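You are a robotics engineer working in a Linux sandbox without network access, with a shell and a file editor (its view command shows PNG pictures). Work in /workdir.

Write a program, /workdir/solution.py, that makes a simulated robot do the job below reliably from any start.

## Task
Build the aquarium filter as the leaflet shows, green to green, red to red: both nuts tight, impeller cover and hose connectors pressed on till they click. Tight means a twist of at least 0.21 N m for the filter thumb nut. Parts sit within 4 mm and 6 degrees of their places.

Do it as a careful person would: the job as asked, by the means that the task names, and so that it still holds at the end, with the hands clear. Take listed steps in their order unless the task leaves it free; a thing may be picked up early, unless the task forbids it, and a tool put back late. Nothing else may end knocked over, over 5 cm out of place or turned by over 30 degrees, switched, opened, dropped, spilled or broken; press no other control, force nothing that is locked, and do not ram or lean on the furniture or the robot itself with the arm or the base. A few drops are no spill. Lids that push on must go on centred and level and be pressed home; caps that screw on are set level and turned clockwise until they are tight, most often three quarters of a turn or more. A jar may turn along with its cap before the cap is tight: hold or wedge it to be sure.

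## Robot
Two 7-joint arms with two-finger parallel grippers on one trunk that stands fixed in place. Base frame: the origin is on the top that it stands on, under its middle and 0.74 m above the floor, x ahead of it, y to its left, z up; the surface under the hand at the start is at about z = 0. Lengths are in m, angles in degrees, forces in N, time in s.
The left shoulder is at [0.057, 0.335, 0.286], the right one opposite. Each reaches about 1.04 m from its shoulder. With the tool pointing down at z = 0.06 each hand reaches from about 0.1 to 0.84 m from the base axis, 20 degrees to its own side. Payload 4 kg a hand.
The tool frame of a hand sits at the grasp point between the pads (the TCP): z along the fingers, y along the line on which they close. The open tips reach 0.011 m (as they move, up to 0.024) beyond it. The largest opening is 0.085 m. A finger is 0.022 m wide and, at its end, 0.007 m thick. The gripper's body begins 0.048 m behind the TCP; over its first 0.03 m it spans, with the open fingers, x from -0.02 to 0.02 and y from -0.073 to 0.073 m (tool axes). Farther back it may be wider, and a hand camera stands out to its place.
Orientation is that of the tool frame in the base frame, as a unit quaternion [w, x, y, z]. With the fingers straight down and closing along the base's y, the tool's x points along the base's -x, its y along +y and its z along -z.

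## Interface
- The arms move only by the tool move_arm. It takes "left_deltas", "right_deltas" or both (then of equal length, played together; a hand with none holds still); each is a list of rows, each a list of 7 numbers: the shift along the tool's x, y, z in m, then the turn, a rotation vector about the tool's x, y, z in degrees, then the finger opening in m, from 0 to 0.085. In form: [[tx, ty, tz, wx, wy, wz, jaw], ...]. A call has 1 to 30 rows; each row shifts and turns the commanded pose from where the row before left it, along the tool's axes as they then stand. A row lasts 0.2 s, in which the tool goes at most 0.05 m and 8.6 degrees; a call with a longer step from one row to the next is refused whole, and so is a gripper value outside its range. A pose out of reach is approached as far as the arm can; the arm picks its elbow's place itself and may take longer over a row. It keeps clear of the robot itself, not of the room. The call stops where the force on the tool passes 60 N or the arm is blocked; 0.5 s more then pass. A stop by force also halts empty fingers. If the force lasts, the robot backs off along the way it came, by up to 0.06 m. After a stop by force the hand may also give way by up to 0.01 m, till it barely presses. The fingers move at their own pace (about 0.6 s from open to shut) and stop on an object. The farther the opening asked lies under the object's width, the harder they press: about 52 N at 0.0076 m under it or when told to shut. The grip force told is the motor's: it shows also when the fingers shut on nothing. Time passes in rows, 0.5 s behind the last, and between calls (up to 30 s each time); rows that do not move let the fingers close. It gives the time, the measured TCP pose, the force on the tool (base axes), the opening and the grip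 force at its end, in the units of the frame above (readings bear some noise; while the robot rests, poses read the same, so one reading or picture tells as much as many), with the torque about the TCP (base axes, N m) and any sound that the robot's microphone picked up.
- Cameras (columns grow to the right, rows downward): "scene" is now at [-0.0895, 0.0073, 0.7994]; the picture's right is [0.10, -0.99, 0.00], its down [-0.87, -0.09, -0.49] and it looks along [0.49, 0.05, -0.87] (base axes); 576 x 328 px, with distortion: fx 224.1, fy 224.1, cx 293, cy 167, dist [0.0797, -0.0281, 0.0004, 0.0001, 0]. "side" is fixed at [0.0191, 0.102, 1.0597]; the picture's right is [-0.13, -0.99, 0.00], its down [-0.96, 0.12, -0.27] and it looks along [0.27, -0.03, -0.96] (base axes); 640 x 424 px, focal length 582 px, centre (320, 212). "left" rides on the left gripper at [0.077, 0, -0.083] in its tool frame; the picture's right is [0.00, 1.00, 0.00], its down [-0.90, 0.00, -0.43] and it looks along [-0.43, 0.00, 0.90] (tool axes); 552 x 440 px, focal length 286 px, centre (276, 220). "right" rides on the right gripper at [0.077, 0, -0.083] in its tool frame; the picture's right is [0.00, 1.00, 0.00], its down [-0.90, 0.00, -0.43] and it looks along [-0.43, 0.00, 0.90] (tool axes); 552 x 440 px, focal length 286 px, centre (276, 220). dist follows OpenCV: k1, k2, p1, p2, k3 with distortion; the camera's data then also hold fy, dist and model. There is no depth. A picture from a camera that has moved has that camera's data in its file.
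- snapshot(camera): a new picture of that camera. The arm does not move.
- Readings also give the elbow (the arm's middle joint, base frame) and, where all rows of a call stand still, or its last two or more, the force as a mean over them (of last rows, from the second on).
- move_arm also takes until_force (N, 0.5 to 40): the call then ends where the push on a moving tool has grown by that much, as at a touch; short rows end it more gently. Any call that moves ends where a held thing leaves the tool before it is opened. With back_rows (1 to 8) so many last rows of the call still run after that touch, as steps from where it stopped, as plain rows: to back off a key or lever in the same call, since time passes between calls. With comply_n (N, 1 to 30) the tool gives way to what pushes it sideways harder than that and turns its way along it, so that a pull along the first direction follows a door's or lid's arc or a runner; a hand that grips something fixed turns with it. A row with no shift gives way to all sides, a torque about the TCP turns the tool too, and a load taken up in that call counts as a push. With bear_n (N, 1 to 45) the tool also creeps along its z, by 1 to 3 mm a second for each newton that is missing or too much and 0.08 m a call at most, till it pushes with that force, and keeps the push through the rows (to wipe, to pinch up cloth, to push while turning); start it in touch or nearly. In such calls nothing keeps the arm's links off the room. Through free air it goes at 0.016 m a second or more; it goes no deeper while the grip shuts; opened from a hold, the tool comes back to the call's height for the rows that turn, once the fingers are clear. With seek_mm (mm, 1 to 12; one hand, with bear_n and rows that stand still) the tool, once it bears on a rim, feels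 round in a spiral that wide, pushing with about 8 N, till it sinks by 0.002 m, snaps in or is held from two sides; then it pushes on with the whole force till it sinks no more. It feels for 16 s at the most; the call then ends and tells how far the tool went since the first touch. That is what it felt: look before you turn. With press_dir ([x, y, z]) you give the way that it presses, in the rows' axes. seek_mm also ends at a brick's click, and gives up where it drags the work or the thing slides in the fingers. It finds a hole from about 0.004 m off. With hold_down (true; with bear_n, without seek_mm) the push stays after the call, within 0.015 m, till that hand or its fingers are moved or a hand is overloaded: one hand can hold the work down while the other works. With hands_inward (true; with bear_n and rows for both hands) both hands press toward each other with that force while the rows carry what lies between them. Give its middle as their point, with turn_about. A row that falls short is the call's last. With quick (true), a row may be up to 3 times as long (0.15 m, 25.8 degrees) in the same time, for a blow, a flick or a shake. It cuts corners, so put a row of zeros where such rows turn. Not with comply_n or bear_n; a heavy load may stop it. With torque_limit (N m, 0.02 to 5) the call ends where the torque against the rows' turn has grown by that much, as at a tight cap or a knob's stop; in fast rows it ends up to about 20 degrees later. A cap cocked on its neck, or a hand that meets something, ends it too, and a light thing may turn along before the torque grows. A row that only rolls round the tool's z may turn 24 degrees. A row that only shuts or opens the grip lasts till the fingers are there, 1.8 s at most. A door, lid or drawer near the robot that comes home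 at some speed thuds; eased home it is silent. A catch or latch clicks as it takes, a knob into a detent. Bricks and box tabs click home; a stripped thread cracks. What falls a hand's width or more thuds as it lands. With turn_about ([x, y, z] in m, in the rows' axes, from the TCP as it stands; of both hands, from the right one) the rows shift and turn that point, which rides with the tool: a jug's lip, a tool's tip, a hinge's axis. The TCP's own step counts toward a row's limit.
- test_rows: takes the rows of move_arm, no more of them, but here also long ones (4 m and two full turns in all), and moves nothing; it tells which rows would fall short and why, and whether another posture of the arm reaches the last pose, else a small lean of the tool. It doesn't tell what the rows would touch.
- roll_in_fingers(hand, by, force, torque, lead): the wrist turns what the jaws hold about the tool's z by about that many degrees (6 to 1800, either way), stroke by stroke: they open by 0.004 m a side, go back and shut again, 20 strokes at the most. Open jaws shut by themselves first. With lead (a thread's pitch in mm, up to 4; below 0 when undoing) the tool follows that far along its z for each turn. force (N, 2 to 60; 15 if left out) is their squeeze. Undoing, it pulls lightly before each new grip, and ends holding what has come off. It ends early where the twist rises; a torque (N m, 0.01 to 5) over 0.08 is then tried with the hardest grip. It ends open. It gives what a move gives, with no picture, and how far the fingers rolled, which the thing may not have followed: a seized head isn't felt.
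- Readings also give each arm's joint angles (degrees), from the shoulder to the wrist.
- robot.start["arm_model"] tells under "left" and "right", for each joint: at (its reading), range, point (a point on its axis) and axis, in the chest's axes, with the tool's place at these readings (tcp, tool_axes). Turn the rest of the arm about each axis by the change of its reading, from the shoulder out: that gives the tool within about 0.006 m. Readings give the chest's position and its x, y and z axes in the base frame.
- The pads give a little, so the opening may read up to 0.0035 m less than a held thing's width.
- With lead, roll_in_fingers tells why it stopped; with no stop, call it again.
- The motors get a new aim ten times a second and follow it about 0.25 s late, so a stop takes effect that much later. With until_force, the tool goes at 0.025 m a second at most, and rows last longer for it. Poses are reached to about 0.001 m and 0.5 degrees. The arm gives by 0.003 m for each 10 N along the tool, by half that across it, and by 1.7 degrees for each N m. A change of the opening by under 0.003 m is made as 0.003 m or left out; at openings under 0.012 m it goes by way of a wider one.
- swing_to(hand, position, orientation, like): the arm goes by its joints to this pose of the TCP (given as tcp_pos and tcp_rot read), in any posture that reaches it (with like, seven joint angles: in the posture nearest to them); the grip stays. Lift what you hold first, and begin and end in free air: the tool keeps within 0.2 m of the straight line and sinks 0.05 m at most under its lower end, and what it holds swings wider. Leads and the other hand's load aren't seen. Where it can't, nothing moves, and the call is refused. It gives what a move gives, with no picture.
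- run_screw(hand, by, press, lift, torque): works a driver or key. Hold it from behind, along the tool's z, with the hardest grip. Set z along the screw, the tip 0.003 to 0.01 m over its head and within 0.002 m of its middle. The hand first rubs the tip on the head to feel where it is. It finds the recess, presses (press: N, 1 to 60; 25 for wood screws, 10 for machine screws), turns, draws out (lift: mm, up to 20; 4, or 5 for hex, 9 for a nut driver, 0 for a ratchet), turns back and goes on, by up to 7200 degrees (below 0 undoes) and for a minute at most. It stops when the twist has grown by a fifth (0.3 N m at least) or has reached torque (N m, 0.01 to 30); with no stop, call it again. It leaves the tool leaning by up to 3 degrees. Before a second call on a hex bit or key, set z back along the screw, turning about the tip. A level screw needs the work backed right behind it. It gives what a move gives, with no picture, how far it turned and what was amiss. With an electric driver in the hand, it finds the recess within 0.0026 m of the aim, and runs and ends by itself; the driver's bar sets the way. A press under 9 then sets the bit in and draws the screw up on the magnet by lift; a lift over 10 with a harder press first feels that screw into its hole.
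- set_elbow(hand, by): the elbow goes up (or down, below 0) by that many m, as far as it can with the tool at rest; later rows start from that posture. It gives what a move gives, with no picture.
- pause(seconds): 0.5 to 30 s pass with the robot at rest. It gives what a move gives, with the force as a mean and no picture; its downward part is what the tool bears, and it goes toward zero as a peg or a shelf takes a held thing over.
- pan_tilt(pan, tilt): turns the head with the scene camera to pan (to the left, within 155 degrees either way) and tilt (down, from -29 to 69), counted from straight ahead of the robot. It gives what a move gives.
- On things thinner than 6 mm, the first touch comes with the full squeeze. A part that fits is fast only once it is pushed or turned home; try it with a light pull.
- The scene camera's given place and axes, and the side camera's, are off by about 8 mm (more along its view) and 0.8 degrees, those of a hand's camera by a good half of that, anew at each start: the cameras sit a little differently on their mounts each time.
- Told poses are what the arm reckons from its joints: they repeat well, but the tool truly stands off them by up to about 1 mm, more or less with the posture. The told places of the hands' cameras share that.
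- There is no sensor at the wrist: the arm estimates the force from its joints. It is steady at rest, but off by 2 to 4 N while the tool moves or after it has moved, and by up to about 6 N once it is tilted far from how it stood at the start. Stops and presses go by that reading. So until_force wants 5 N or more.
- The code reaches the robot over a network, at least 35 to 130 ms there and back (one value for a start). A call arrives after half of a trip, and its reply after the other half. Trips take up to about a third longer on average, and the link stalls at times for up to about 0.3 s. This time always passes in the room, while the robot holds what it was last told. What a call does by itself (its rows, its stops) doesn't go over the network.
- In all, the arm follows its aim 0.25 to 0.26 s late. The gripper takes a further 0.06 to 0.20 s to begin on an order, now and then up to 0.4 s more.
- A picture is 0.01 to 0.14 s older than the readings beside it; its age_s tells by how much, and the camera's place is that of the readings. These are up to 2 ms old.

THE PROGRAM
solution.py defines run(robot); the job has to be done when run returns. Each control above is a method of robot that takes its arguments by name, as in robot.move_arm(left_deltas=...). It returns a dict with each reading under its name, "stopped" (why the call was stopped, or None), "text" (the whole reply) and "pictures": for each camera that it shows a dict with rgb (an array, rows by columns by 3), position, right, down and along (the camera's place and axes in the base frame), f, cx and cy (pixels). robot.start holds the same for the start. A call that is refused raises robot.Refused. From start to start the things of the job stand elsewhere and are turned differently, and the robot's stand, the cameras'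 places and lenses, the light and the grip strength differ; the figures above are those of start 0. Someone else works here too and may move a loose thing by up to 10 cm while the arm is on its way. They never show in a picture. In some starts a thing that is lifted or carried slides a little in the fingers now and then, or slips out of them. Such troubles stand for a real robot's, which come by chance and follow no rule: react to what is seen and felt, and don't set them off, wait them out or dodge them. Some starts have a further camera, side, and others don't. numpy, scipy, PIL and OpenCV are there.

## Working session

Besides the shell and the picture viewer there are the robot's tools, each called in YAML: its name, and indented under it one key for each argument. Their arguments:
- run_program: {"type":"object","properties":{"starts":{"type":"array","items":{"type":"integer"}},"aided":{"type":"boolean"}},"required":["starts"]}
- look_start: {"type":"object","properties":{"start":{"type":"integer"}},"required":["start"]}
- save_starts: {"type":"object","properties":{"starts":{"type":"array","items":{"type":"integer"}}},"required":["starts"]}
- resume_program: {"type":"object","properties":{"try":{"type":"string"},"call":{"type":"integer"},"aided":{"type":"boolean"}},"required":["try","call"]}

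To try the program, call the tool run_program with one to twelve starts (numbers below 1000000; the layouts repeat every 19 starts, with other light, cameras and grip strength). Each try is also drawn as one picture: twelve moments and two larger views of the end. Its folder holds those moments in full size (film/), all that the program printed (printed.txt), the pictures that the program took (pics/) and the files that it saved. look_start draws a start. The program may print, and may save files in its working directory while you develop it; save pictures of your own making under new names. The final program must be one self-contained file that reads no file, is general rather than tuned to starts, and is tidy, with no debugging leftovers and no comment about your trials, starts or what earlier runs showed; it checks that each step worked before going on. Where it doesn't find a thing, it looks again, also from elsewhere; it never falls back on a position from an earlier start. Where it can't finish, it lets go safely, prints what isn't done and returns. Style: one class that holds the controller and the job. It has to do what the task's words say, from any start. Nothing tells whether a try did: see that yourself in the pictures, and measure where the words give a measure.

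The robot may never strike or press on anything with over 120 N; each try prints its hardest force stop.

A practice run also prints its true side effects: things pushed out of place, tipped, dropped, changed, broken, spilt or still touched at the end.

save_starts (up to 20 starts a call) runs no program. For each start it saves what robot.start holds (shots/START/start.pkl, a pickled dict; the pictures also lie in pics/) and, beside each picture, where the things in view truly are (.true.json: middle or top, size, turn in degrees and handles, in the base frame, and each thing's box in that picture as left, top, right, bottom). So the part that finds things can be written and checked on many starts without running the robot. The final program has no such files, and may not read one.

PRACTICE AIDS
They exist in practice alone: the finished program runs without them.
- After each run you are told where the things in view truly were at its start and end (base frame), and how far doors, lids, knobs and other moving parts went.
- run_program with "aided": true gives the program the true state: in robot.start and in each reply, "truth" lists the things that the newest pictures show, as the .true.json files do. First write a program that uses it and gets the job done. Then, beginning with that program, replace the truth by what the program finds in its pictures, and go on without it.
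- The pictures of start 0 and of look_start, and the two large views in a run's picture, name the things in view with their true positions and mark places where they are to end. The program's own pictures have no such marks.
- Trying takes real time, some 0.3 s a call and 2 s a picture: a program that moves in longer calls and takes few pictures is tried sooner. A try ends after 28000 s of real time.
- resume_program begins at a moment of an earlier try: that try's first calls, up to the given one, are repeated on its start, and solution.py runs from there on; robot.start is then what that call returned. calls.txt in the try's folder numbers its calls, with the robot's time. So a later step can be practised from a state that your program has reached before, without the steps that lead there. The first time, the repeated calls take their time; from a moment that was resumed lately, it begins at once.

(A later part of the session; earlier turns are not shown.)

View /workdir/view/side_a.png

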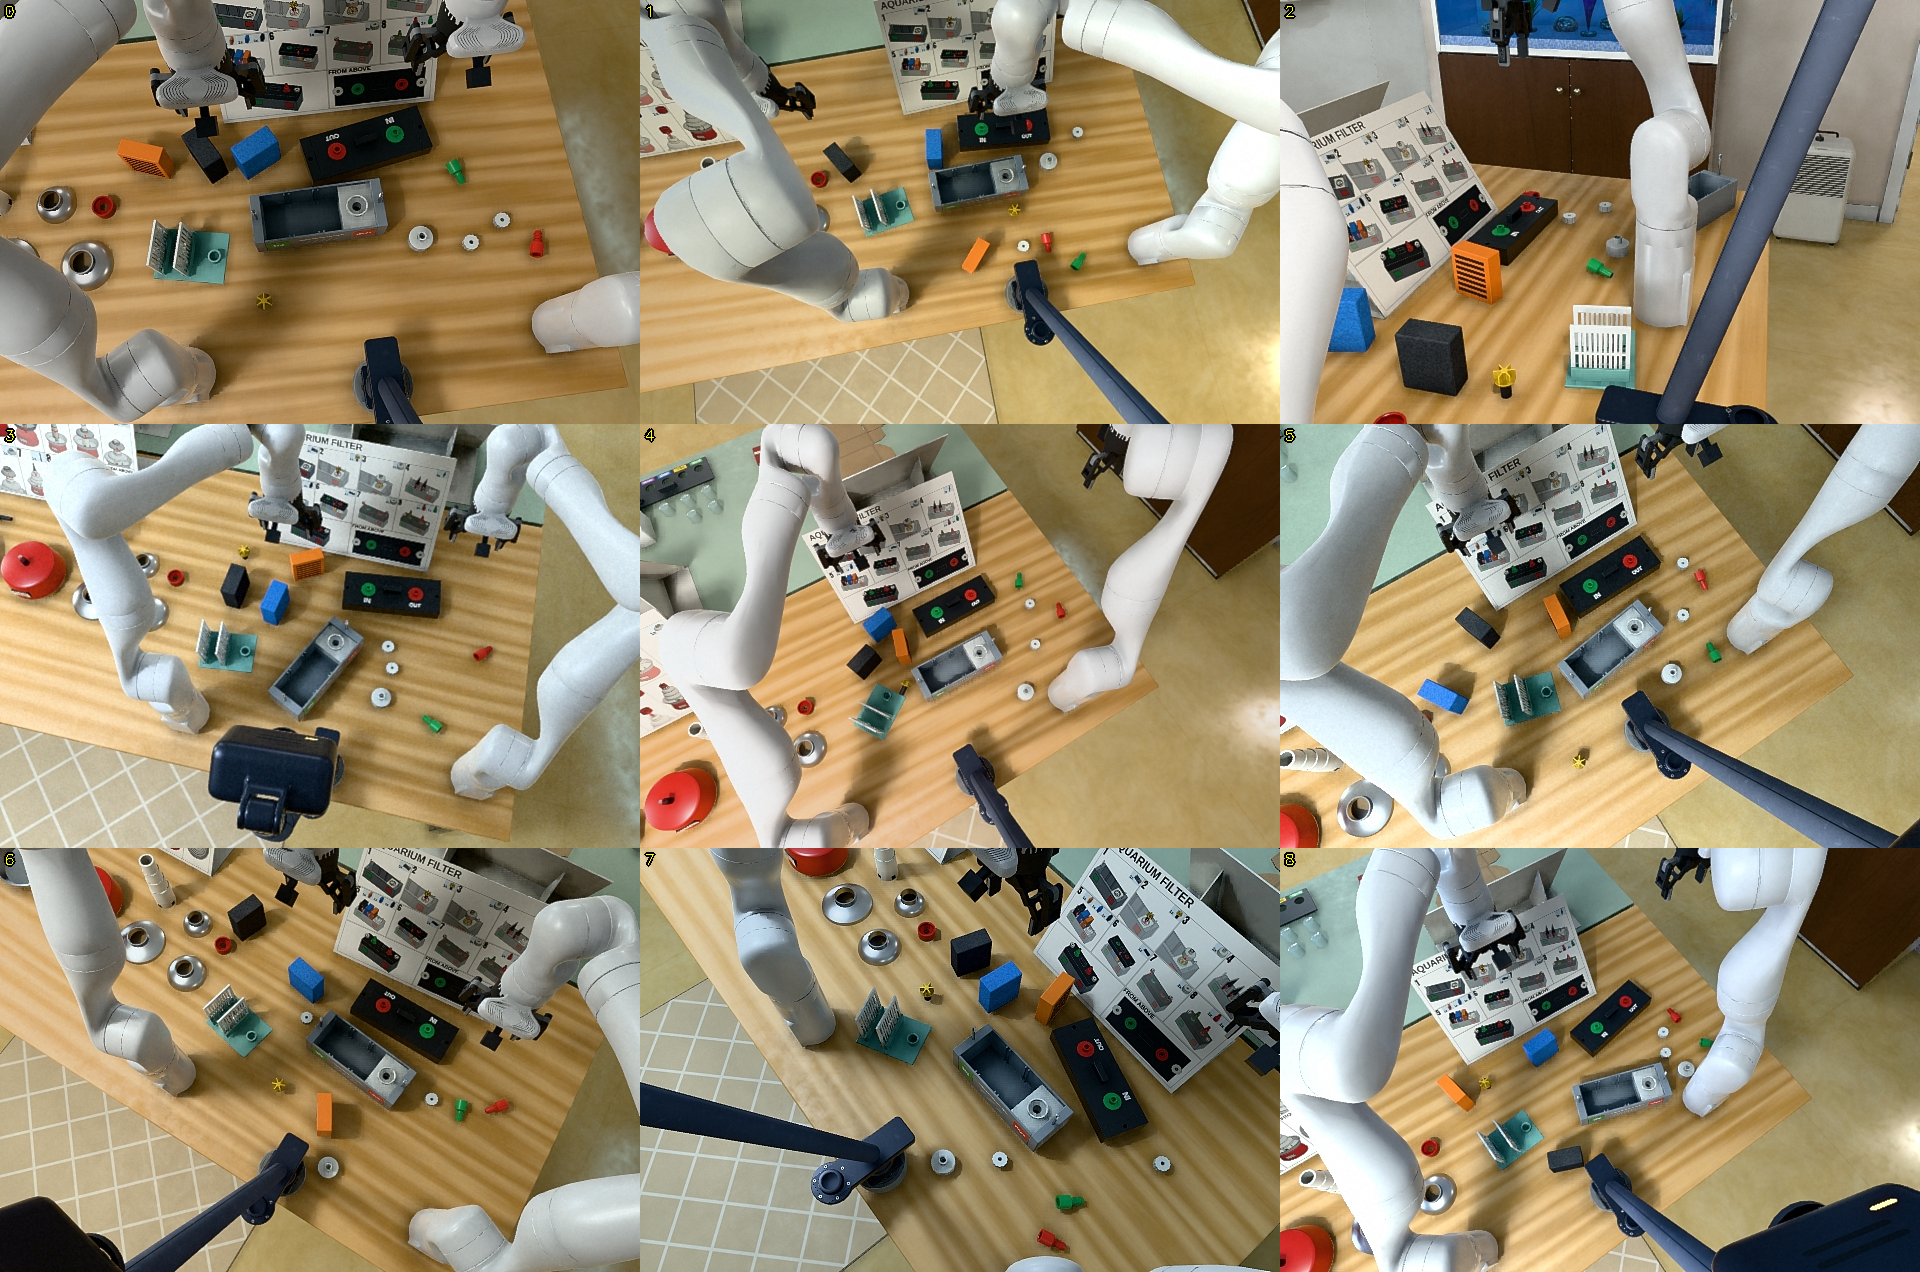

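View /workdir/view/side_b.png

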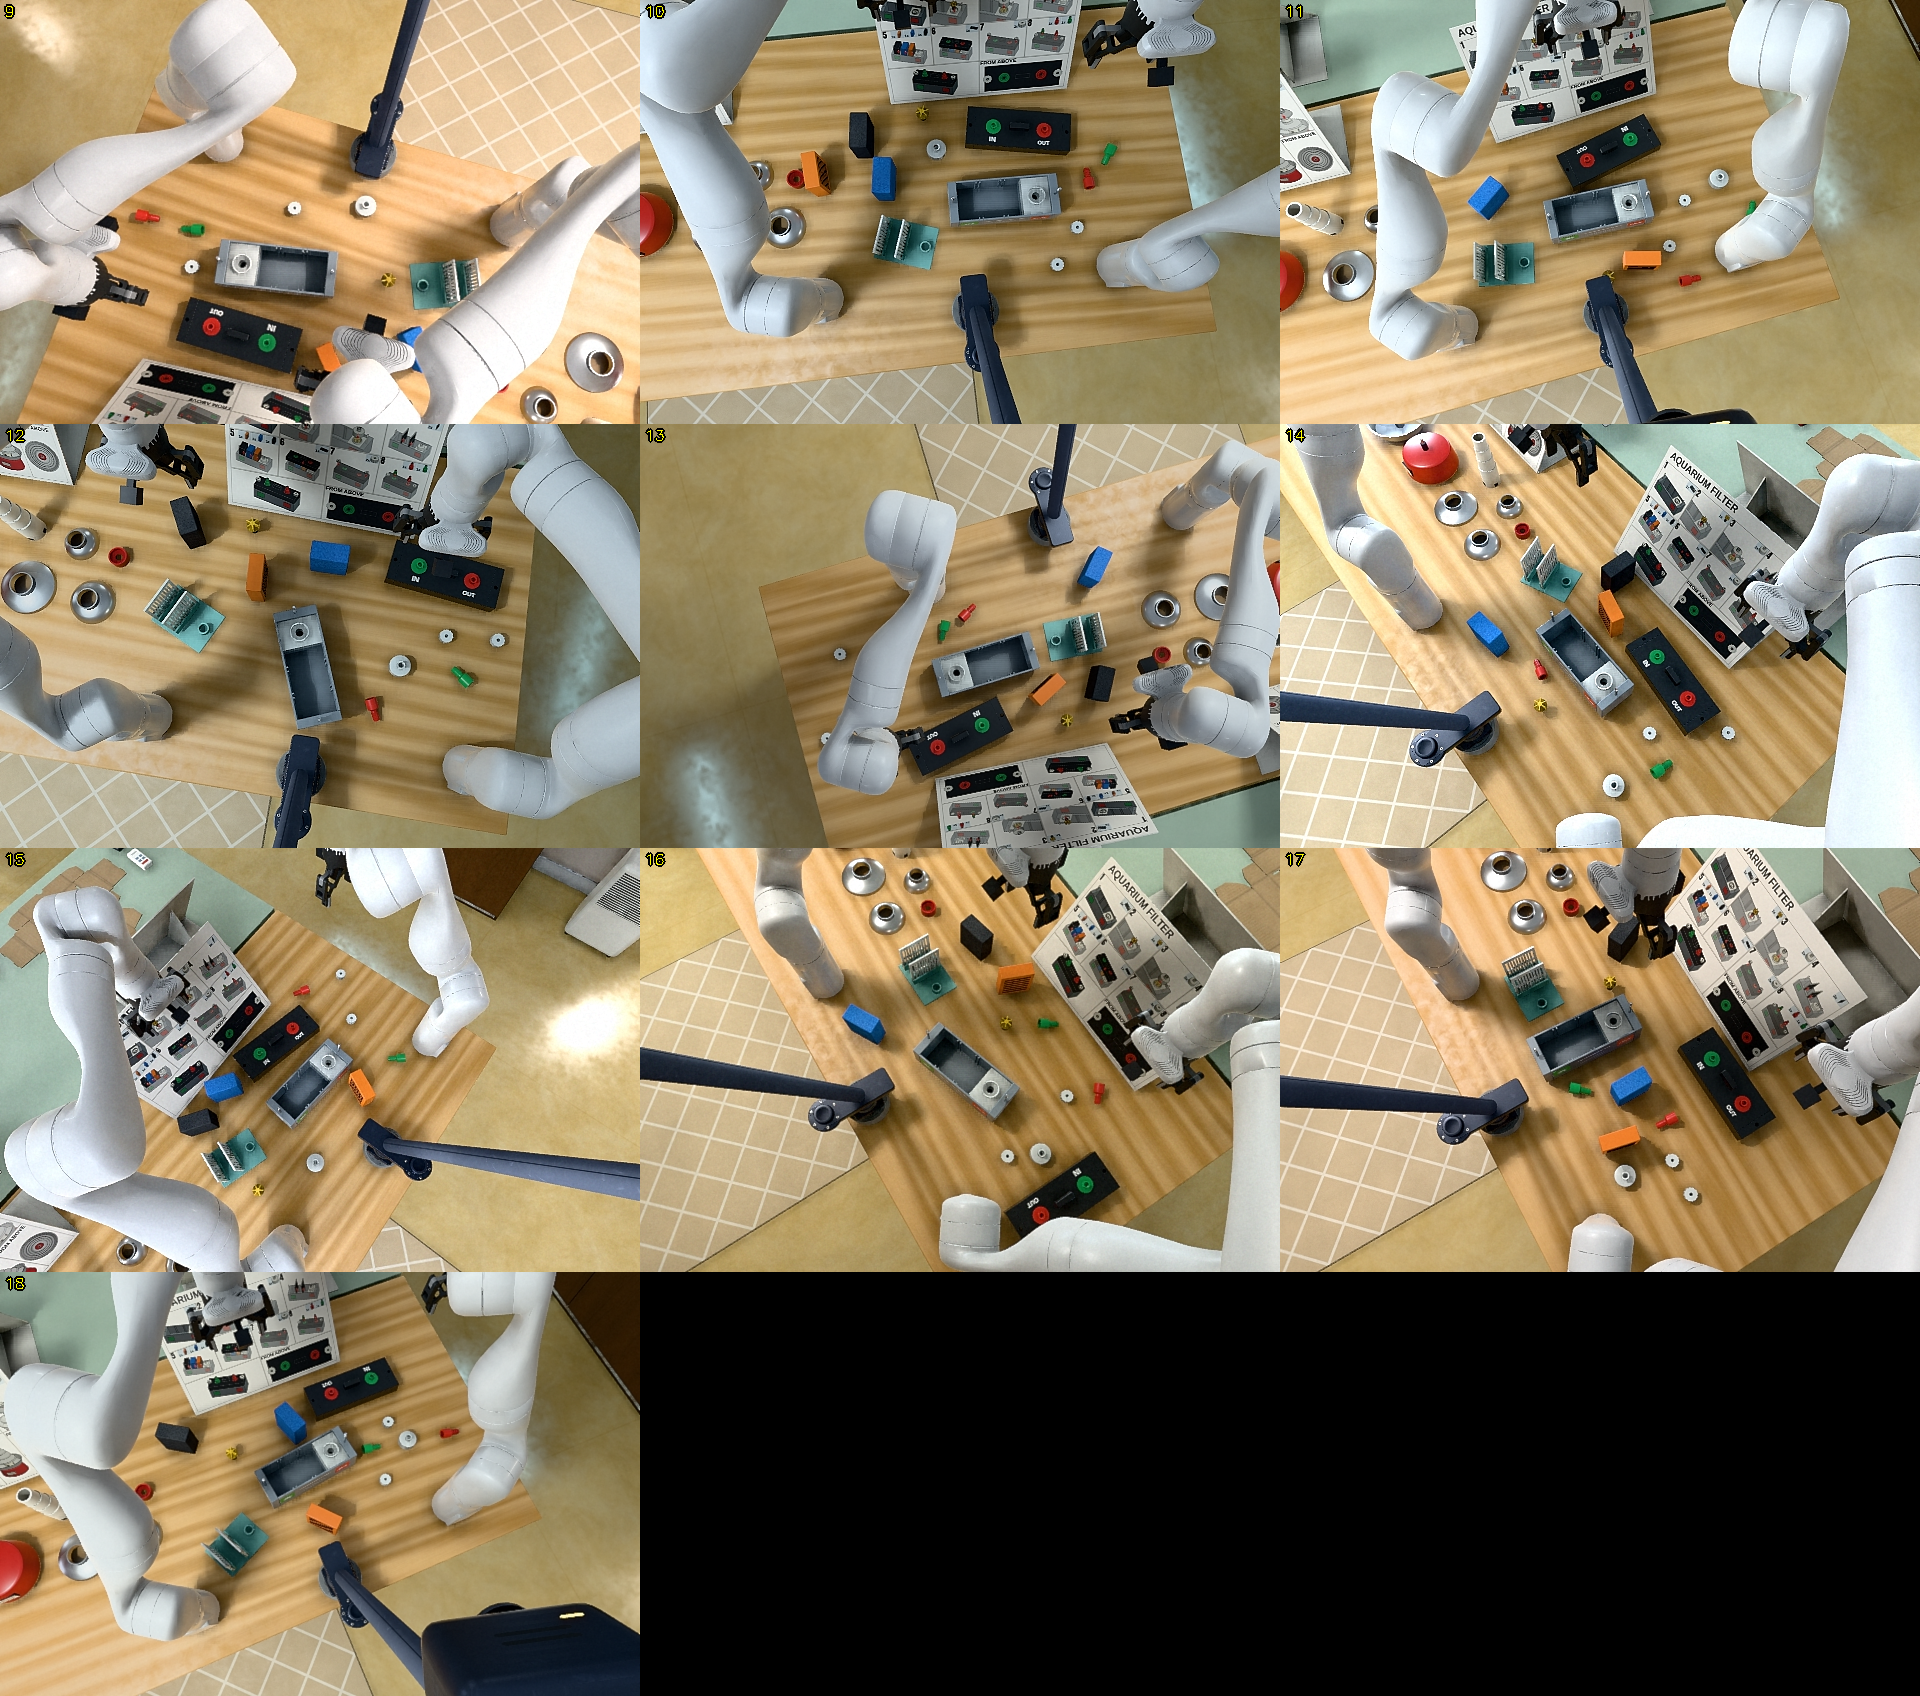

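```bash
cd /workdir && cat > tools/truth.py <<'E'
import json,glob
def truth(s):
    T={}
    for f in sorted(glob.glob(f'/workdir/shots/{s}/pics/*.true.json')):
        for t in json.load(open(f))['things']:
            T[(t['name'],tuple(t['centre']))]=t
    return sorted(T.values(),key=lambda t:t['name'])
if __name__=='__main__':
    import collections
    by=collections.defaultdict(list)
    for s in range(19):
        for t in truth(s): by[t['name']].append((s,t))
    for n,l in by.items():
        print(n,l[0][1]['size'],[k for k in l[0][1] if k not in('name','centre','size','yaw','tilt','foot_top_z','box')])
        print('  ','; '.join(f"{s}:({t['centre'][0]:.3f},{t['centre'][1]:.3f},{t['centre'][2]:.3f}) {t['yaw']:.0f}/{t['tilt']}" for s,t in l))
        print('   sizes',set(tuple(t['size']) for s,t in l))
E
python3 tools/truth.py; python3 -c "
import pickle
for s in range(19):
    d=pickle.load(open(f'shots/{s}/start.pkl','rb'))
    print(s,d['left_tcp_pos'],d['right_tcp_pos'],d['left_tcp_rot'],d['head pan, tilt'],{c:(p['rgb'].shape[:2],p['f']) for c,p in d['pictures'].items()}, d['chest position'])
"
```

```text
aquarium filter leaflet [0.42, 0.193, 0.265] []
   0:(0.623,0.019,0.133) -91/0; 1:(0.633,0.017,0.133) -87/0; 2:(0.575,-0.400,0.133) -91/0; 3:(0.641,0.057,0.133) -91/0; 4:(0.639,-0.115,0.133) -91/0; 5:(0.533,-0.060,0.133) -88/0; 6:(0.625,-0.022,0.133) -86/0; 7:(0.631,-0.032,0.133) -91/0; 8:(0.579,-0.073,0.133) -91/0; 9:(0.627,-0.113,0.133) -85/0; 10:(0.587,-0.072,0.133) -91/0; 11:(0.576,-0.054,0.133) -87/0; 12:(0.635,0.043,0.133) -92/0; 13:(0.625,-0.241,0.133) -95/0; 14:(0.631,-0.040,0.133) -90/0; 15:(0.585,0.057,0.133) -89/0; 16:(0.635,-0.097,0.133) -89/0; 17:(0.629,0.009,0.133) -92/0; 18:(0.636,-0.027,0.133) -90/0
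   sizes {(0.42, 0.193, 0.265)}
black filter foam [0.039, 0.079, 0.09] []
   0:(0.450,0.264,0.045) -62/0; 1:(0.405,0.393,0.045) 120/0; 2:(0.329,-0.080,0.045) -89/0; 3:(0.380,0.303,0.045) -95/0; 4:(0.408,0.116,0.045) -159/0; 5:(0.397,0.202,0.045) 110/0; 6:(0.464,0.392,0.045) 71/0; 7:(0.411,0.242,0.045) 74/0; 8:(0.115,0.051,0.045) -23/0; 9:(0.535,0.236,0.045) -95/0; 10:(0.408,0.207,0.045) -96/0; 11:(0.463,0.295,0.045) 113/0; 12:(0.473,0.322,0.045) 118/0; 13:(0.406,-0.006,0.045) -121/0; 14:(0.483,0.093,0.045) 89/0; 15:(0.415,0.231,0.045) -35/0; 16:(0.431,0.210,0.045) -169/0; 17:(0.442,0.214,0.045) 115/0; 18:(0.473,0.241,0.045) -34/0
   sizes {(0.039, 0.079, 0.09)}
blue filter foam [0.039, 0.079, 0.09] []
   0:(0.441,0.169,0.045) -152/0; 1:(0.398,0.157,0.045) 81/0; 2:(0.505,-0.119,0.045) 104/0; 3:(0.358,0.196,0.045) -100/0; 4:(0.488,0.031,0.045) -165/0; 5:(0.298,0.340,0.045) 121/0; 6:(0.397,0.184,0.045) -12/0; 7:(0.404,0.138,0.045) -95/0; 8:(0.399,-0.050,0.045) 6/0; 9:(0.370,0.190,0.045) 131/0; 10:(0.304,0.166,0.045) -98/0; 11:(0.321,0.191,0.045) 37/0; 12:(0.444,0.012,0.045) 1/0; 13:(0.139,0.068,0.045) 48/0; 14:(0.147,0.155,0.045) 8/0; 15:(0.423,0.123,0.045) 146/0; 16:(0.086,0.156,0.045) 28/0; 17:(0.271,-0.098,0.045) -90/0; 18:(0.401,-0.037,0.045) 108/0
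   sizes {(0.039, 0.079, 0.09)}
carbon cartridge [0.031, 0.079, 0.09] []
   0:(0.456,0.374,0.045) 159/0; 1:(0.110,0.106,0.045) 49/0; 2:(0.370,-0.295,0.045) 76/0; 3:(0.477,0.144,0.045) 28/0; 4:(0.396,0.006,0.045) 74/0; 5:(0.321,0.033,0.045) -97/0; 6:(0.148,-0.015,0.045) 120/0; 7:(0.473,0.048,0.045) 103/0; 8:(0.412,0.194,0.045) -78/0; 9:(0.446,0.037,0.045) -48/0; 10:(0.331,0.314,0.045) 95/0; 11:(0.089,-0.107,0.045) -15/0; 12:(0.377,0.155,0.045) 94/0; 13:(0.383,-0.130,0.045) -154/0; 14:(0.397,0.019,0.045) -15/0; 15:(0.132,-0.089,0.045) -116/0; 16:(0.449,0.067,0.045) -112/0; 17:(0.191,-0.183,0.045) -103/0; 18:(0.139,-0.019,0.045) -48/0
   sizes {(0.031, 0.079, 0.09)}
drip stand [0.13, 0.096, 0.026] []
   0:(0.272,0.311,0.013) -102/0; 3:(0.227,0.285,0.013) -84/0; 4:(0.276,0.144,0.013) -55/0; 5:(0.205,0.187,0.013) -106/0; 6:(0.232,0.270,0.013) -102/0; 7:(0.179,0.207,0.013) -62/0; 12:(0.277,0.294,0.013) -115/0; 13:(0.282,-0.024,0.013) -95/0; 14:(0.362,0.209,0.013) -67/0; 15:(0.292,0.243,0.013) -109/0; 16:(0.283,0.204,0.013) -89/0; 17:(0.202,0.223,0.013) -91/0
   sizes {(0.13, 0.096, 0.026)}
filter case [0.238, 0.09, 0.12] []
   0:(0.309,0.071,0.060) -89/0; 1:(0.291,0.065,0.060) -89/0; 2:(0.059,-0.687,0.060) 64/0; 3:(0.221,0.061,0.060) -26/0; 4:(0.272,-0.103,0.060) -91/0; 5:(0.192,-0.030,0.060) -82/0; 6:(0.298,-0.017,0.060) -97/0; 7:(0.282,-0.038,0.060) -89/0; 8:(0.177,-0.155,0.060) -108/0; 9:(0.299,-0.121,0.060) -80/0; 10:(0.229,-0.088,0.060) -91/0; 11:(0.226,-0.046,0.060) -93/0; 12:(0.209,0.022,0.060) 22/0; 13:(0.286,-0.250,0.060) -90/0; 14:(0.277,-0.032,0.060) -90/0; 15:(0.249,-0.022,0.060) -96/0; 16:(0.226,-0.065,0.060) -73/0; 17:(0.242,0.049,0.060) -4/0; 18:(0.280,-0.030,0.060) -82/0
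   sizes {(0.238, 0.09, 0.12)}
filter grid [0.004, 0.08, 0.09] []
   0:(0.282,0.359,0.050) -102/2; 0:(0.273,0.315,0.050) -102/2; 1:(0.263,0.361,0.050) -81/2; 1:(0.270,0.317,0.050) -81/2; 2:(0.112,-0.142,0.050) -78/2; 2:(0.122,-0.186,0.050) -78/2; 3:(0.221,0.334,0.050) -84/2; 3:(0.226,0.289,0.050) -84/2; 4:(0.248,0.185,0.050) -55/2; 4:(0.273,0.148,0.050) -55/2; 5:(0.218,0.234,0.050) -106/2; 5:(0.206,0.191,0.050) -106/2; 6:(0.243,0.319,0.050) -102/2; 6:(0.233,0.275,0.050) -102/2; 7:(0.156,0.250,0.050) -62/2; 7:(0.177,0.211,0.050) -62/2; 8:(0.238,0.185,0.050) -86/2; 8:(0.242,0.140,0.050) -86/2; 9:(0.209,0.263,0.050) -70/2; 9:(0.225,0.221,0.050) -70/2; 10:(0.179,0.182,0.050) -109/2; 10:(0.164,0.139,0.050) -109/2; 11:(0.180,0.242,0.050) -102/2; 11:(0.171,0.197,0.050) -102/2; 12:(0.298,0.338,0.050) -115/2; 12:(0.279,0.298,0.050) -115/2; 13:(0.287,0.025,0.050) -95/2; 13:(0.283,-0.020,0.050) -95/2; 14:(0.342,0.255,0.050) -67/2; 14:(0.360,0.214,0.050) -67/2; 15:(0.308,0.290,0.050) -109/2; 15:(0.294,0.247,0.050) -109/2; 16:(0.283,0.254,0.050) -89/2; 16:(0.283,0.209,0.050) -89/2; 17:(0.202,0.273,0.050) -91/2; 17:(0.202,0.228,0.050) -91/2; 18:(0.152,0.242,0.050) -64/2; 18:(0.171,0.201,0.050) -64/2
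   sizes {(0.004, 0.08, 0.09)}
filter impeller [0.029, 0.029, 0.043] []
   0:(0.166,0.185,0.022) 176/0; 1:(0.207,-0.013,0.022) 136/0; 2:(0.227,-0.084,0.022) 83/0; 3:(0.485,0.313,0.022) 89/0; 4:(0.298,0.055,0.012) 10/76; 5:(0.021,0.163,0.022) -97/0; 6:(0.155,0.107,0.022) 110/0; 7:(0.286,0.234,0.022) -158/0; 8:(0.402,0.121,0.022) 111/0; 9:(0.254,0.103,0.022) 56/0; 10:(0.454,0.067,0.022) 98/0; 11:(0.076,-0.027,0.022) -5/0; 12:(0.497,0.188,0.022) 75/0; 13:(0.467,-0.103,0.022) -131/0; 14:(0.143,-0.049,0.022) 108/0; 15:(0.192,0.270,0.022) -84/0; 16:(0.373,-0.013,0.022) 45/0; 17:(0.361,0.139,0.022) -48/0; 18:(0.390,0.129,0.022) 165/0
   sizes {(0.029, 0.029, 0.043)}
filter lid [0.238, 0.09, 0.056] []
   0:(0.440,-0.038,0.028) 100/0; 1:(0.429,-0.031,0.028) -95/0; 2:(0.397,-0.518,0.028) -94/0; 3:(0.453,-0.074,0.028) -84/0; 4:(0.444,-0.190,0.028) -90/0; 5:(0.352,-0.132,0.028) -89/0; 6:(0.439,-0.056,0.028) 89/0; 7:(0.432,-0.126,0.028) 72/0; 8:(0.382,-0.266,0.028) -79/0; 9:(0.446,-0.154,0.028) -89/0; 10:(0.391,-0.147,0.028) -101/0; 11:(0.367,-0.109,0.028) 102/0; 12:(0.453,-0.236,0.028) -97/0; 13:(0.429,-0.356,0.028) -81/0; 14:(0.407,-0.185,0.028) -97/0; 15:(0.398,-0.064,0.028) -103/0; 16:(0.252,-0.410,0.028) -180/0; 17:(0.460,-0.192,0.028) -89/0; 18:(0.445,-0.226,0.028) 90/0
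   sizes {(0.238, 0.09, 0.056)}
filter thumb nut [0.028, 0.027, 0.017] []
   0:(0.228,-0.203,0.009) 85/0; 0:(0.262,-0.269,0.009) -164/0; 1:(0.115,-0.019,0.009) 50/0; 1:(0.387,-0.227,0.009) 167/0; 2:(0.307,-0.602,0.009) 50/0; 2:(0.247,-0.677,0.009) -49/0; 3:(0.267,-0.111,0.009) 93/0; 3:(0.318,-0.092,0.009) -2/0; 4:(0.337,-0.395,0.009) -172/0; 4:(0.220,-0.336,0.009) -156/0; 5:(0.175,-0.225,0.009) 77/0; 5:(0.286,-0.303,0.009) -136/0; 6:(0.329,0.142,0.009) 4/0; 6:(0.308,-0.199,0.009) 27/0; 7:(0.179,-0.131,0.009) -26/0; 7:(0.409,-0.323,0.009) -124/0; 8:(0.210,-0.330,0.009) -49/0; 8:(0.264,-0.363,0.009) -25/0; 9:(0.161,-0.129,0.009) 171/0; 9:(0.344,-0.298,0.009) 164/0; 10:(0.154,-0.251,0.009) -132/0; 10:(0.076,-0.194,0.009) 113/0; 11:(0.108,-0.184,0.009) 89/0; 11:(0.204,-0.251,0.009) -95/0; 12:(0.324,-0.258,0.009) -107/0; 12:(0.332,-0.367,0.009) 17/0; 13:(0.160,-0.577,0.009) 98/0; 13:(0.346,-0.661,0.009) 82/0; 14:(0.290,-0.244,0.009) -95/0; 14:(0.423,-0.352,0.009) 76/0; 15:(0.382,-0.351,0.009) 123/0; 15:(0.273,-0.251,0.009) 164/0; 16:(0.397,-0.232,0.009) -128/0; 16:(0.205,-0.272,0.009) 145/0; 17:(0.270,-0.275,0.009) 14/0; 17:(0.266,-0.352,0.009) -159/0; 18:(0.321,-0.279,0.009) -3/0; 18:(0.181,-0.205,0.009) -133/0
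   sizes {(0.028, 0.027, 0.017)}
fountain crown [0.04, 0.04, 0.02] []
   0:(0.385,0.468,0.010) -90/0; 1:(0.385,0.468,0.010) -90/0; 2:(0.335,0.018,0.010) -90/0; 3:(0.385,0.468,0.010) -90/0; 6:(0.385,0.418,0.010) -90/0; 7:(0.385,0.368,0.010) -90/0; 12:(0.385,0.468,0.010) -90/0; 13:(0.385,0.168,0.010) -90/0; 14:(0.385,0.368,0.010) -90/0; 16:(0.385,0.368,0.010) -90/0; 17:(0.385,0.368,0.010) -90/0
   sizes {(0.04, 0.04, 0.02)}
green hose connector [0.024, 0.024, 0.048] []
   0:(0.367,-0.205,0.011) -158/101; 1:(0.053,-0.151,0.011) -51/101; 2:(0.186,-0.413,0.011) 161/101; 3:(0.157,-0.223,0.011) 59/101; 4:(0.422,-0.411,0.012) -35/91; 5:(0.064,-0.232,0.011) -13/101; 6:(0.319,-0.266,0.011) -160/101; 7:(0.230,-0.268,0.011) -34/101; 8:(0.166,-0.449,0.011) -124/101; 9:(0.268,-0.325,0.011) -79/101; 10:(0.313,-0.350,0.011) 148/101; 11:(0.139,-0.398,0.011) -29/101; 12:(0.244,-0.300,0.011) 51/101; 13:(0.177,-0.321,0.011) -31/101; 14:(0.263,-0.315,0.011) -7/101; 15:(0.104,-0.228,0.011) 36/101; 16:(0.466,-0.064,0.011) -31/101; 17:(0.177,-0.043,0.011) -41/101; 18:(0.273,-0.210,0.011) -97/101
   sizes {(0.024, 0.024, 0.048)}
impeller cover [0.044, 0.044, 0.033] []
   0:(0.247,-0.112,0.017) -145/0; 1:(0.322,-0.132,0.017) 176/0; 2:(0.176,-0.503,0.017) 56/0; 3:(0.190,-0.099,0.017) 43/0; 4:(0.117,-0.234,0.017) 139/0; 5:(0.073,-0.120,0.017) 111/0; 6:(0.060,-0.078,0.017) -101/0; 7:(0.094,-0.070,0.017) 65/0; 8:(0.140,-0.344,0.017) 90/0; 9:(0.113,0.016,0.017) 139/0; 10:(0.369,0.045,0.017) 28/0; 11:(0.233,-0.347,0.017) 178/0; 12:(0.245,-0.169,0.017) 76/0; 14:(0.160,-0.277,0.017) 173/0; 15:(0.118,0.133,0.017) 0/0; 16:(0.270,-0.307,0.017) -119/0; 17:(0.167,-0.251,0.017) -15/0; 18:(0.256,-0.304,0.017) -62/0
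   sizes {(0.044, 0.044, 0.033)}
red hose connector [0.024, 0.024, 0.048] []
   0:(0.211,-0.325,0.011) -21/101; 1:(0.112,-0.081,0.011) -179/101; 2:(0.433,-0.691,0.011) -32/101; 3:(0.355,-0.318,0.011) -43/101; 4:(0.275,-0.464,0.011) -24/101; 5:(0.223,-0.317,0.011) 170/101; 6:(0.367,-0.332,0.011) 140/101; 7:(0.159,-0.298,0.011) -64/101; 8:(0.292,-0.422,0.011) -4/101; 9:(0.270,-0.425,0.011) 97/101; 10:(0.264,-0.294,0.011) -2/101; 11:(0.022,-0.208,0.011) -93/101; 12:(0.147,-0.127,0.011) -153/101; 13:(0.150,-0.252,0.011) 120/101; 14:(0.193,0.027,0.011) 76/101; 15:(0.444,-0.236,0.011) 54/101; 16:(0.463,-0.267,0.011) -131/101; 17:(0.304,-0.198,0.011) 175/101; 18:(0.232,-0.417,0.011) -99/101
   sizes {(0.024, 0.024, 0.048)}
small fountain tier [0.076, 0.076, 0.033] []
   1:(0.405,0.560,0.017) -90/0; 2:(0.355,0.110,0.017) -90/0
   sizes {(0.076, 0.076, 0.033)}
mailer leaflet [0.42, 0.193, 0.265] []
   4:(0.861,-0.170,0.133) 90/0; 5:(0.761,-0.070,0.133) 90/0; 10:(0.811,-0.120,0.133) 90/0; 15:(0.811,-0.020,0.133) 90/0
   sizes {(0.42, 0.193, 0.265)}
0 [0.4132, 0.2014, 0.3121] [0.4377, -0.1402, 0.3084] [0.001, -0.001, 1.0, -0.001] [5.9, 60.7] {'scene': ((328, 576), 224.1), 'right': ((440, 552), 286.2), 'left': ((440, 552), 286.2), 'side': ((424, 640), 582.5)} [-0.0, -0.0001, 0.2858]
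1 [0.4196, 0.4314, 0.3085] [0.3761, 0.0046, 0.268] [0.0, 0.0, 1.0, 0.0] [12.8, 66.4] {'scene': ((328, 576), 223.9), 'right': ((440, 552), 286.2), 'left': ((440, 552), 286.2), 'side': ((424, 640), 409.7)} [-0.0001, 0.0001, 0.2857]
2 [0.5419, -0.0372, 0.3055] [0.414, -0.6068, 0.3478] [0.0, 0.001, 1.0, 0.0] [-50.0, 54.2] {'scene': ((328, 576), 232.1), 'right': ((440, 552), 286.2), 'left': ((440, 552), 286.2), 'side': ((424, 640), 573.0)} [0.0001, 0.0, 0.2857]
3 [0.4283, 0.1678, 0.287] [0.4964, -0.2211, 0.2642] [0.0, 0.0, 1.0, 0.0] [3.8, 62.6] {'scene': ((328, 576), 269.3), 'right': ((440, 552), 286.2), 'left': ((440, 552), 286.2), 'side': ((424, 640), 582.5)} [0.0, -0.0001, 0.2857]
4 [0.5433, 0.0007, 0.3026] [0.4446, -0.6181, 0.3152] [0.0, 0.0, 1.0, 0.0] [-34.7, 68.8] {'scene': ((328, 576), 211.3), 'right': ((440, 552), 286.2), 'left': ((440, 552), 286.2), 'side': ((424, 640), 363.8)} [-0.0001, 0.0, 0.2856]
5 [0.4526, 0.0837, 0.2655] [0.3726, -0.2695, 0.3277] [0.0, 0.0, 1.0, 0.0] [3.5, 65.6] {'scene': ((328, 576), 234.3), 'right': ((440, 552), 286.2), 'left': ((440, 552), 286.2), 'side': ((424, 640), 435.0)} [0.0001, -0.0001, 0.2858]
6 [0.4255, 0.175, 0.3508] [0.4129, -0.2015, 0.273] [0.0, -0.001, 1.0, -0.001] [-9.6, 68.8] {'scene': ((328, 576), 264.3), 'right': ((440, 552), 286.2), 'left': ((440, 552), 286.2), 'side': ((424, 640), 491.2)} [-0.0, 0.0001, 0.2858]
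7 [0.3642, 0.0939, 0.3649] [0.4651, -0.2817, 0.355] [0.0, 0.001, 1.0, 0.0] [16.7, 68.8] {'scene': ((328, 576), 227.9), 'right': ((440, 552), 286.2), 'left': ((440, 552), 286.2), 'side': ((424, 640), 518.9)} [-0.0, 0.0, 0.2858]
8 [0.4585, -0.0297, 0.3709] [0.4158, -0.4695, 0.358] [0.0, 0.0, 1.0, 0.0] [-15.1, 64.5] {'scene': ((328, 576), 218.9), 'right': ((440, 552), 286.2), 'left': ((440, 552), 286.2), 'side': ((424, 640), 393.9)} [-0.0, -0.0, 0.2857]
9 [0.4564, 0.0586, 0.3701] [0.4248, -0.3389, 0.2719] [0.0, 0.0, 1.0, -0.001] [-24.2, 65.9] {'scene': ((328, 576), 219.0), 'right': ((440, 552), 286.2), 'left': ((440, 552), 286.2), 'side': ((424, 640), 522.0)} [-0.0001, -0.0001, 0.2857]
10 [0.5383, 0.0734, 0.2942] [0.3788, -0.2611, 0.3626] [0.0, 0.0, 1.0, 0.0] [-3.6, 64.0] {'scene': ((328, 576), 271.9), 'right': ((440, 552), 286.2), 'left': ((440, 552), 286.2), 'side': ((424, 640), 449.9)} [-0.0001, -0.0001, 0.2859]
11 [0.4542, -0.0742, 0.3699] [0.4442, -0.4399, 0.3544] [0.0, 0.0, 1.0, 0.0] [-6.6, 68.8] {'scene': ((328, 576), 211.4), 'right': ((440, 552), 286.2), 'left': ((440, 552), 286.2), 'side': ((424, 640), 485.0)} [-0.0, 0.0, 0.286]
12 [0.4559, 0.2962, 0.2966] [0.4308, -0.1611, 0.2668] [0.001, 0.0, 1.0, 0.0] [-5.6, 64.7] {'scene': ((328, 576), 210.7), 'right': ((440, 552), 286.2), 'left': ((440, 552), 286.2), 'side': ((424, 640), 510.4)} [-0.0, 0.0, 0.2858]
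13 [0.4594, -0.021, 0.3698] [0.381, -0.4837, 0.3162] [0.0, -0.001, 1.0, 0.0] [-20.3, 63.7] {'scene': ((328, 576), 209.8), 'right': ((440, 552), 286.2), 'left': ((440, 552), 286.2), 'side': ((424, 640), 582.5)} [-0.0001, -0.0001, 0.2858]
14 [0.4213, 0.1842, 0.3657] [0.4767, -0.2607, 0.3285] [0.0, 0.001, 1.0, 0.0] [14.1, 68.8] {'scene': ((328, 576), 229.2), 'right': ((440, 552), 286.2), 'left': ((440, 552), 286.2), 'side': ((424, 640), 430.4)} [0.0, 0.0002, 0.2859]
15 [0.5369, 0.0835, 0.2885] [0.4454, -0.4041, 0.2718] [0.0, 0.0, 1.0, 0.0] [8.7, 66.0] {'scene': ((328, 576), 210.5), 'right': ((440, 552), 286.2), 'left': ((440, 552), 286.2), 'side': ((424, 640), 384.6)} [-0.0, 0.0001, 0.2857]
16 [0.4503, 0.0929, 0.3098] [0.475, -0.2653, 0.2643] [0.0, 0.0, 1.0, 0.0] [3.2, 57.7] {'scene': ((328, 576), 204.7), 'right': ((440, 552), 286.2), 'left': ((440, 552), 286.2), 'side': ((424, 640), 440.0)} [0.0001, -0.0, 0.2857]
17 [0.3694, 0.0717, 0.3471] [0.4673, -0.2779, 0.3552] [0.0, 0.0, 1.0, 0.0] [2.0, 62.4] {'scene': ((328, 576), 213.5), 'right': ((440, 552), 286.2), 'left': ((440, 552), 286.2), 'side': ((424, 640), 463.9)} [-0.0, 0.0, 0.2858]
18 [0.4589, 0.0243, 0.3704] [0.4388, -0.4402, 0.2691] [0.0, 0.0, 1.0, 0.0] [-15.8, 65.0] {'scene': ((328, 576), 238.7), 'right': ((440, 552), 286.2), 'left': ((440, 552), 286.2), 'side': ((424, 640), 434.8)} [-0.0, 0.0, 0.2858]
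```

```bash
cd /workdir && cat > tools/explore_base.py <<'E'
import math, time, json, pickle
import numpy as np, cv2
from scipy.spatial.transform import Rotation as Rot, Slerp

def quatR(q): return Rot.from_quat([q[1],q[2],q[3],q[0]]).as_matrix()
def Rquat(R):
    q=Rot.from_matrix(R).as_quat(); return [float(q[3]),float(q[0]),float(q[1]),float(q[2])]
DOWN=np.array([[-1.,0,0],[0,1,0],[0,0,-1]])
def Rz(d): return Rot.from_euler('z',d,degrees=True).as_matrix()
def Ry(d): return Rot.from_euler('y',d,degrees=True).as_matrix()
def Rx(d): return Rot.from_euler('x',d,degrees=True).as_matrix()
def tool(yaw,pitch=0): return Rz(yaw)@Ry(pitch)@DOWN   # pitch>0: fingers point back toward camera side
CAM=np.array([0.077,0,-0.083])
class Ex:
    def __init__(s,robot):
        s.r=robot; s.last=robot.start; s.n=0
        s.p={h:np.array(robot.start[h+'_tcp_pos']) for h in('left','right')}
        s.R={h:quatR(robot.start[h+'_tcp_rot']) for h in('left','right')}
        s.jaw={h:min(0.085,robot.start[h+'_finger_gap']) for h in('left','right')}
        s.truth={}
        s.take(robot.start)
    def take(s,o):
        s.last=o
        for t in o.get('truth',[]) or []:
            if isinstance(t,dict) and 'name' in t: pass
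    def pose(s,h): return np.array(s.last[h+'_tcp_pos']),quatR(s.last[h+'_tcp_rot'])
    def rows(s,h,p,R,jaw=None,step=0.045,ang=8):
        p0,R0=s.p[h],s.R[h]
        if jaw is None: jaw=s.jaw[h]
        rv=Rot.from_matrix(R0.T@R).as_rotvec(degrees=True)
        n=max(1,math.ceil(np.linalg.norm(p-p0)/step),math.ceil(np.linalg.norm(rv)/ang))
        out=[];Rc=R0
        for i in range(n):
            out.append([*map(float,Rc.T@(p-p0)/n),*map(float,rv/n),float(jaw)])
            Rc=Rc@Rot.from_rotvec(rv/n,degrees=True).as_matrix()
        return out
    def go(s,h,p=None,R=None,jaw=None,step=0.045,ang=8,verbose=False,**kw):
        p=s.p[h] if p is None else np.array(p,float); R=s.R[h] if R is None else R
        rows=s.rows(h,p,R,jaw,step,ang)
        for i in range(0,len(rows),30):
            t=time.time()
            o=s.r.move_arm(**{h+'_deltas':rows[i:i+30]},**kw); s.take(o)
            if verbose: print(o['text'], list(o.keys()), list(o['pictures'].keys()), time.time()-t)
            if o['stopped']: print('STOPPED',o['stopped']); break
        if jaw is not None: s.jaw[h]=jaw
        pm,Rm=s.pose(h)
        print(h,'t',o['time'],'err mm',np.round((pm-p)*1000,1),'deg',np.round(Rot.from_matrix(Rm@R.T).as_rotvec(degrees=True),2),'F',o[h+'_wrist_force'],'gap',o[h+'_finger_gap'],'q',o[h+'_joint angles'])
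        if o['stopped'] or np.linalg.norm(pm-p)>0.005: s.p[h],s.R[h]=pm,Rm
        else: s.p[h],s.R[h]=p,R
        return o
    def snap(s,c,name):
        o=s.r.snapshot(camera=c); pic=o['pictures'][c]
        cv2.imwrite(f'x_{name}.png',pic['rgb'][...,::-1])
        d={k:(v.tolist() if hasattr(v,'tolist') else v) for k,v in pic.items() if k!='rgb'}
        d['truth']=o.get('truth'); 
        for h in('left','right'):
            for k in('_tcp_pos','_tcp_rot','_finger_gap'): d[h+k]=s.last[h+k]
        json.dump(d,open(f'x_{name}.json','w'))
        return o
    def look(s,h,target,dist,yaw,elev,name,**kw):
        # camera axis pitched 'elev' degrees from straight down, toward heading yaw
        R=tool(yaw,25.5-elev)
        ax=R@np.array([-0.43,0,0.903])
        p=np.array(target)-ax*dist-R@CAM
        s.go(h,p,R,**kw); s.snap(h,name)
E
cat tools/explore_base.py > solution.py; cat >> solution.py <<'E'
def run(robot):
    e=Ex(robot)
    print(robot.start['truth'])
    print(dir(robot))
    e.go('left',[0.35,0.35,0.33],verbose=True)
    o=e.snap('left','a'); print(o.keys(), o['text'])
    # leaflet
    for i,(y,z,x) in enumerate([(-0.09,0.19,0.66),(0.02,0.19,0.66),(0.12,0.19,0.66),(0.12,0.12,0.61),(0.02,0.12,0.61),(-0.09,0.12,0.61)]):
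        e.look('right',[x,y,z],0.22,0,55,f'leaf{i}')
    e.go('right',[0.4,-0.1,0.33],tool(0))
    e.look('right',[0.309,0.071,0.1],0.25,0,0,'case_top')
    e.look('right',[0.309,0.0,0.1],0.17,0,10,'case_r')
    e.look('right',[0.309,0.14,0.1],0.17,0,10,'case_l')
    e.look('right',[0.309,0.071,0.08],0.25,0,45,'case_front')
    e.look('right',[0.309,0.03,0.08],0.22,90,35,'case_side')
    e.go('right',[0.35,-0.1,0.3],tool(0))
    e.look('right',[0.44,-0.038,0.05],0.22,0,25,'lid')
    e.go('right',[0.3,-0.2,0.3],tool(0))
    e.look('right',[0.247,-0.112,0.02],0.15,0,25,'cover')
    e.look('right',[0.228,-0.203,0.01],0.14,0,25,'nut')
    e.look('right',[0.367,-0.205,0.01],0.14,0,25,'green')
    e.go('right',[0.35,-0.25,0.3],tool(0))
    e.look('left',[0.272,0.311,0.05],0.2,0,25,'stand')
    e.go('left',[0.3,0.25,0.3],tool(0))
    e.look('left',[0.166,0.185,0.02],0.15,0,25,'imp')
    e.go('left',[0.3,0.25,0.3],tool(0))
    e.look('left',[0.456,0.374,0.05],0.2,0,35,'carbon')
    e.look('left',[0.45,0.22,0.05],0.2,0,25,'foams')
    e.go('left',[0.35,0.3,0.3],tool(0))
E
```

```text
(no output)
```

run_program:
  starts: [0]
  aided: true

```text
start 0: the program ran to its end; ended at 48 s after 47 calls; force stops 0; side effects: none; picture: runs/002_start0/film.png
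truly, at the start (base frame, m): filter case middle [0.309, 0.071, 0.06], turned -89.0 degrees; filter impeller middle [0.166, 0.185, 0.022], turned 176.0 degrees; filter grid middle [0.282, 0.359, 0.05], turned -102.0 degrees; filter grid middle [0.273, 0.315, 0.05], turned -102.0 degrees; black filter foam middle [0.45, 0.264, 0.045], turned -62.0 degrees; blue filter foam middle [0.441, 0.169, 0.045], turned -152.0 degrees; carbon cartridge middle [0.456, 0.374, 0.045], turned 159.0 degrees; filter lid middle [0.44, -0.038, 0.028], turned 100.0 degrees; impeller cover middle [0.247, -0.112, 0.017], turned -145.0 degrees; filter thumb nut middle [0.228, -0.203, 0.009], turned 85.0 degrees; filter thumb nut middle [0.262, -0.269, 0.009], turned -164.0 degrees; green hose connector middle [0.367, -0.205, 0.011], turned -158.0 degrees; red hose connector middle [0.211, -0.325, 0.011], turned -21.0 degrees; aquarium filter leaflet middle [0.623, 0.019, 0.133], turned -91.0 degrees; drip stand middle [0.272, 0.311, 0.013], turned -102.0 degrees; fountain crown middle [0.385, 0.468, 0.01], turned -90.0 degrees
truly, at the end (base frame, m): filter case middle [0.309, 0.071, 0.06], turned -89.0 degrees; filter impeller middle [0.166, 0.185, 0.022], turned 176.0 degrees; filter grid middle [0.282, 0.359, 0.05], turned -102.0 degrees; filter grid middle [0.273, 0.315, 0.05], turned -102.0 degrees; black filter foam middle [0.45, 0.264, 0.045], turned -62.0 degrees; blue filter foam middle [0.441, 0.169, 0.045], turned -152.0 degrees; carbon cartridge middle [0.456, 0.374, 0.045], turned 159.0 degrees; filter lid middle [0.44, -0.038, 0.028], turned 100.0 degrees; impeller cover middle [0.247, -0.112, 0.017], turned -145.0 degrees; filter thumb nut middle [0.228, -0.203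, 0.009], turned 85.0 degrees; filter thumb nut middle [0.262, -0.269, 0.009], turned -164.0 degrees; green hose connector middle [0.367, -0.205, 0.011], turned -158.0 degrees; red hose connector middle [0.211, -0.325, 0.011], turned -21.0 degrees; drip stand middle [0.272, 0.311, 0.013], turned -102.0 degrees; fountain crown middle [0.385, 0.468, 0.01], turned -90.0 degrees; medium fountain tier middle [0.28, 0.505, 0.017], turned -90.0 degrees
8]
right t 14.5 err mm [-0.7 -0.9 -0.8] deg [-0.08  0.24  0.24] F [-1.2, -0.8, -0.2] gap 0.0853 q [19.7, 38.0, -37.7, 91.1, 10.6, 67.6, 122.3]
right t 15.9 err mm [-0.1  0.  -0.6] deg [-0.31  0.01  0.27] F [-0.1, 1.4, 0.5] gap 0.0853 q [36.9, 50.1, -35.3, 65.8, 13.0, 78.1, 113.6]
right t 17.8 err mm [-0.2 -0.3  0.3] deg [ 0.13  0.16 -0.09] F [-1.7, -0.3, -1.1] gap 0.0853 q [60.5, 23.4, -26.5, 103.8, 35.2, 58.4, 75.3]
right t 20.8 err mm [ 0.  -0.4 -0.4] deg [-0.01  0.22  0.34] F [-0.8, -0.2, 1.2] gap 0.0853 q [-2.4, 42.0, -80.5, 109.4, 45.4, 60.0, 176.0]
right t 23.9 err mm [-0.4 -0.4 -0.5] deg [ 0.34 -0.34  0.  ] F [-0.7, 0.3, 0.2] gap 0.0853 q [-13.2, 22.3, -71.1, 96.4, 21.7, 76.6, 118.4]
right t 25.5 err mm [-0.   0.   0.1] deg [-0.11 -0.04  0.23] F [-2.2, -0.3, 0.6] gap 0.0853 q [5.6, 42.0, -55.8, 93.0, 36.9, 65.8, 109.6]
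right t 27.7 err mm [ 0.5 -0.5 -0.9] deg [ 0.34 -0.34  0.34] F [0.5, -0.1, -0.3] gap 0.0853 q [-62.1, 15.0, -104.2, 110.3, 15.2, 73.5, 133.4]
right t 29.6 err mm [-0.4 -0.1 -0. ] deg [0.   0.07 0.11] F [-0.9, -0.5, 1.3] gap 0.0853 q [12.3, 33.1, -46.8, 131.1, 44.9, 33.7, 86.2]
right t 31.0 err mm [ 0.2  0.  -0.3] deg [ 0.23 -0.16  0.11] F [0.1, 0.3, 1.4] gap 0.0853 q [4.4, 29.5, -38.5, 144.8, 57.5, 20.7, 85.2]
right t 32.5 err mm [ 0.2  0.3 -0.6] deg [0.34 0.19 0.11] F [-1.5, 0.8, 0.3] gap 0.0853 q [-11.6, 40.7, -45.9, 122.6, 48.6, 37.8, 111.5]
right t 34.4 err mm [-0.8  0.8 -0.8] deg [ 0.23 -0.34  0.23] F [-1.4, -0.5, -0.4] gap 0.0853 q [-60.6, 12.7, -87.7, 106.6, 13.3, 72.9, 149.3]
left t 36.1 err mm [-0.5 -0.2  0. ] deg [ 0.11  0.07 -0.34] F [-0.2, 0.9, 1.6] gap 0.0853 q [-64.8, 17.5, -82.3, 138.7, 26.1, 42.6, 143.2]
left t 37.6 err mm [-0.1  0.4  0.2] deg [0.   0.11 0.11] F [-0.4, -0.2, 0.8] gap 0.0853 q [-81.7, 15.3, -113.6, 112.4, 14.5, 74.4, 143.3]
left t 39.7 err mm [19.6 10.3 36.9] deg [0.   0.19 0.  ] F [0.4, 0.8, 0.5] gap 0.0853 q [-89.6, -15.4, -117.0, 144.9, -27.5, 31.6, 175.7]
left t 41.7 err mm [-0.4 -1.1  0.1] deg [-0.34  0.11 -0.11] F [-0.3, 1.1, 1.3] gap 0.0853 q [-78.9, 17.0, -112.8, 112.5, 15.9, 74.8, 141.0]
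left t 43.5 err mm [-0.6 -0.7  0.4] deg [-0.25  0.21  0.21] F [-2.0, 0.5, 1.7] gap 0.0853 q [-54.7, 31.4, -64.7, 121.6, 44.8, 42.8, 142.4]
left t 45.7 err mm [0.2 0.4 0.8] deg [ 0.34 -0.04 -0.23] F [-1.2, 0.5, 0.4] gap 0.0853 q [-23.2, 37.7, -59.7, 107.6, 38.4, 58.4, 126.8]
left t 47.5 err mm [-0.1  0.   0.4] deg [ 0.11 -0.11  0.23] F [-0.3, 1.0, 0.9] gap 0.0853 q [-72.9, 17.0, -95.4, 107.4, 17.7, 74.9, 152.3]
```

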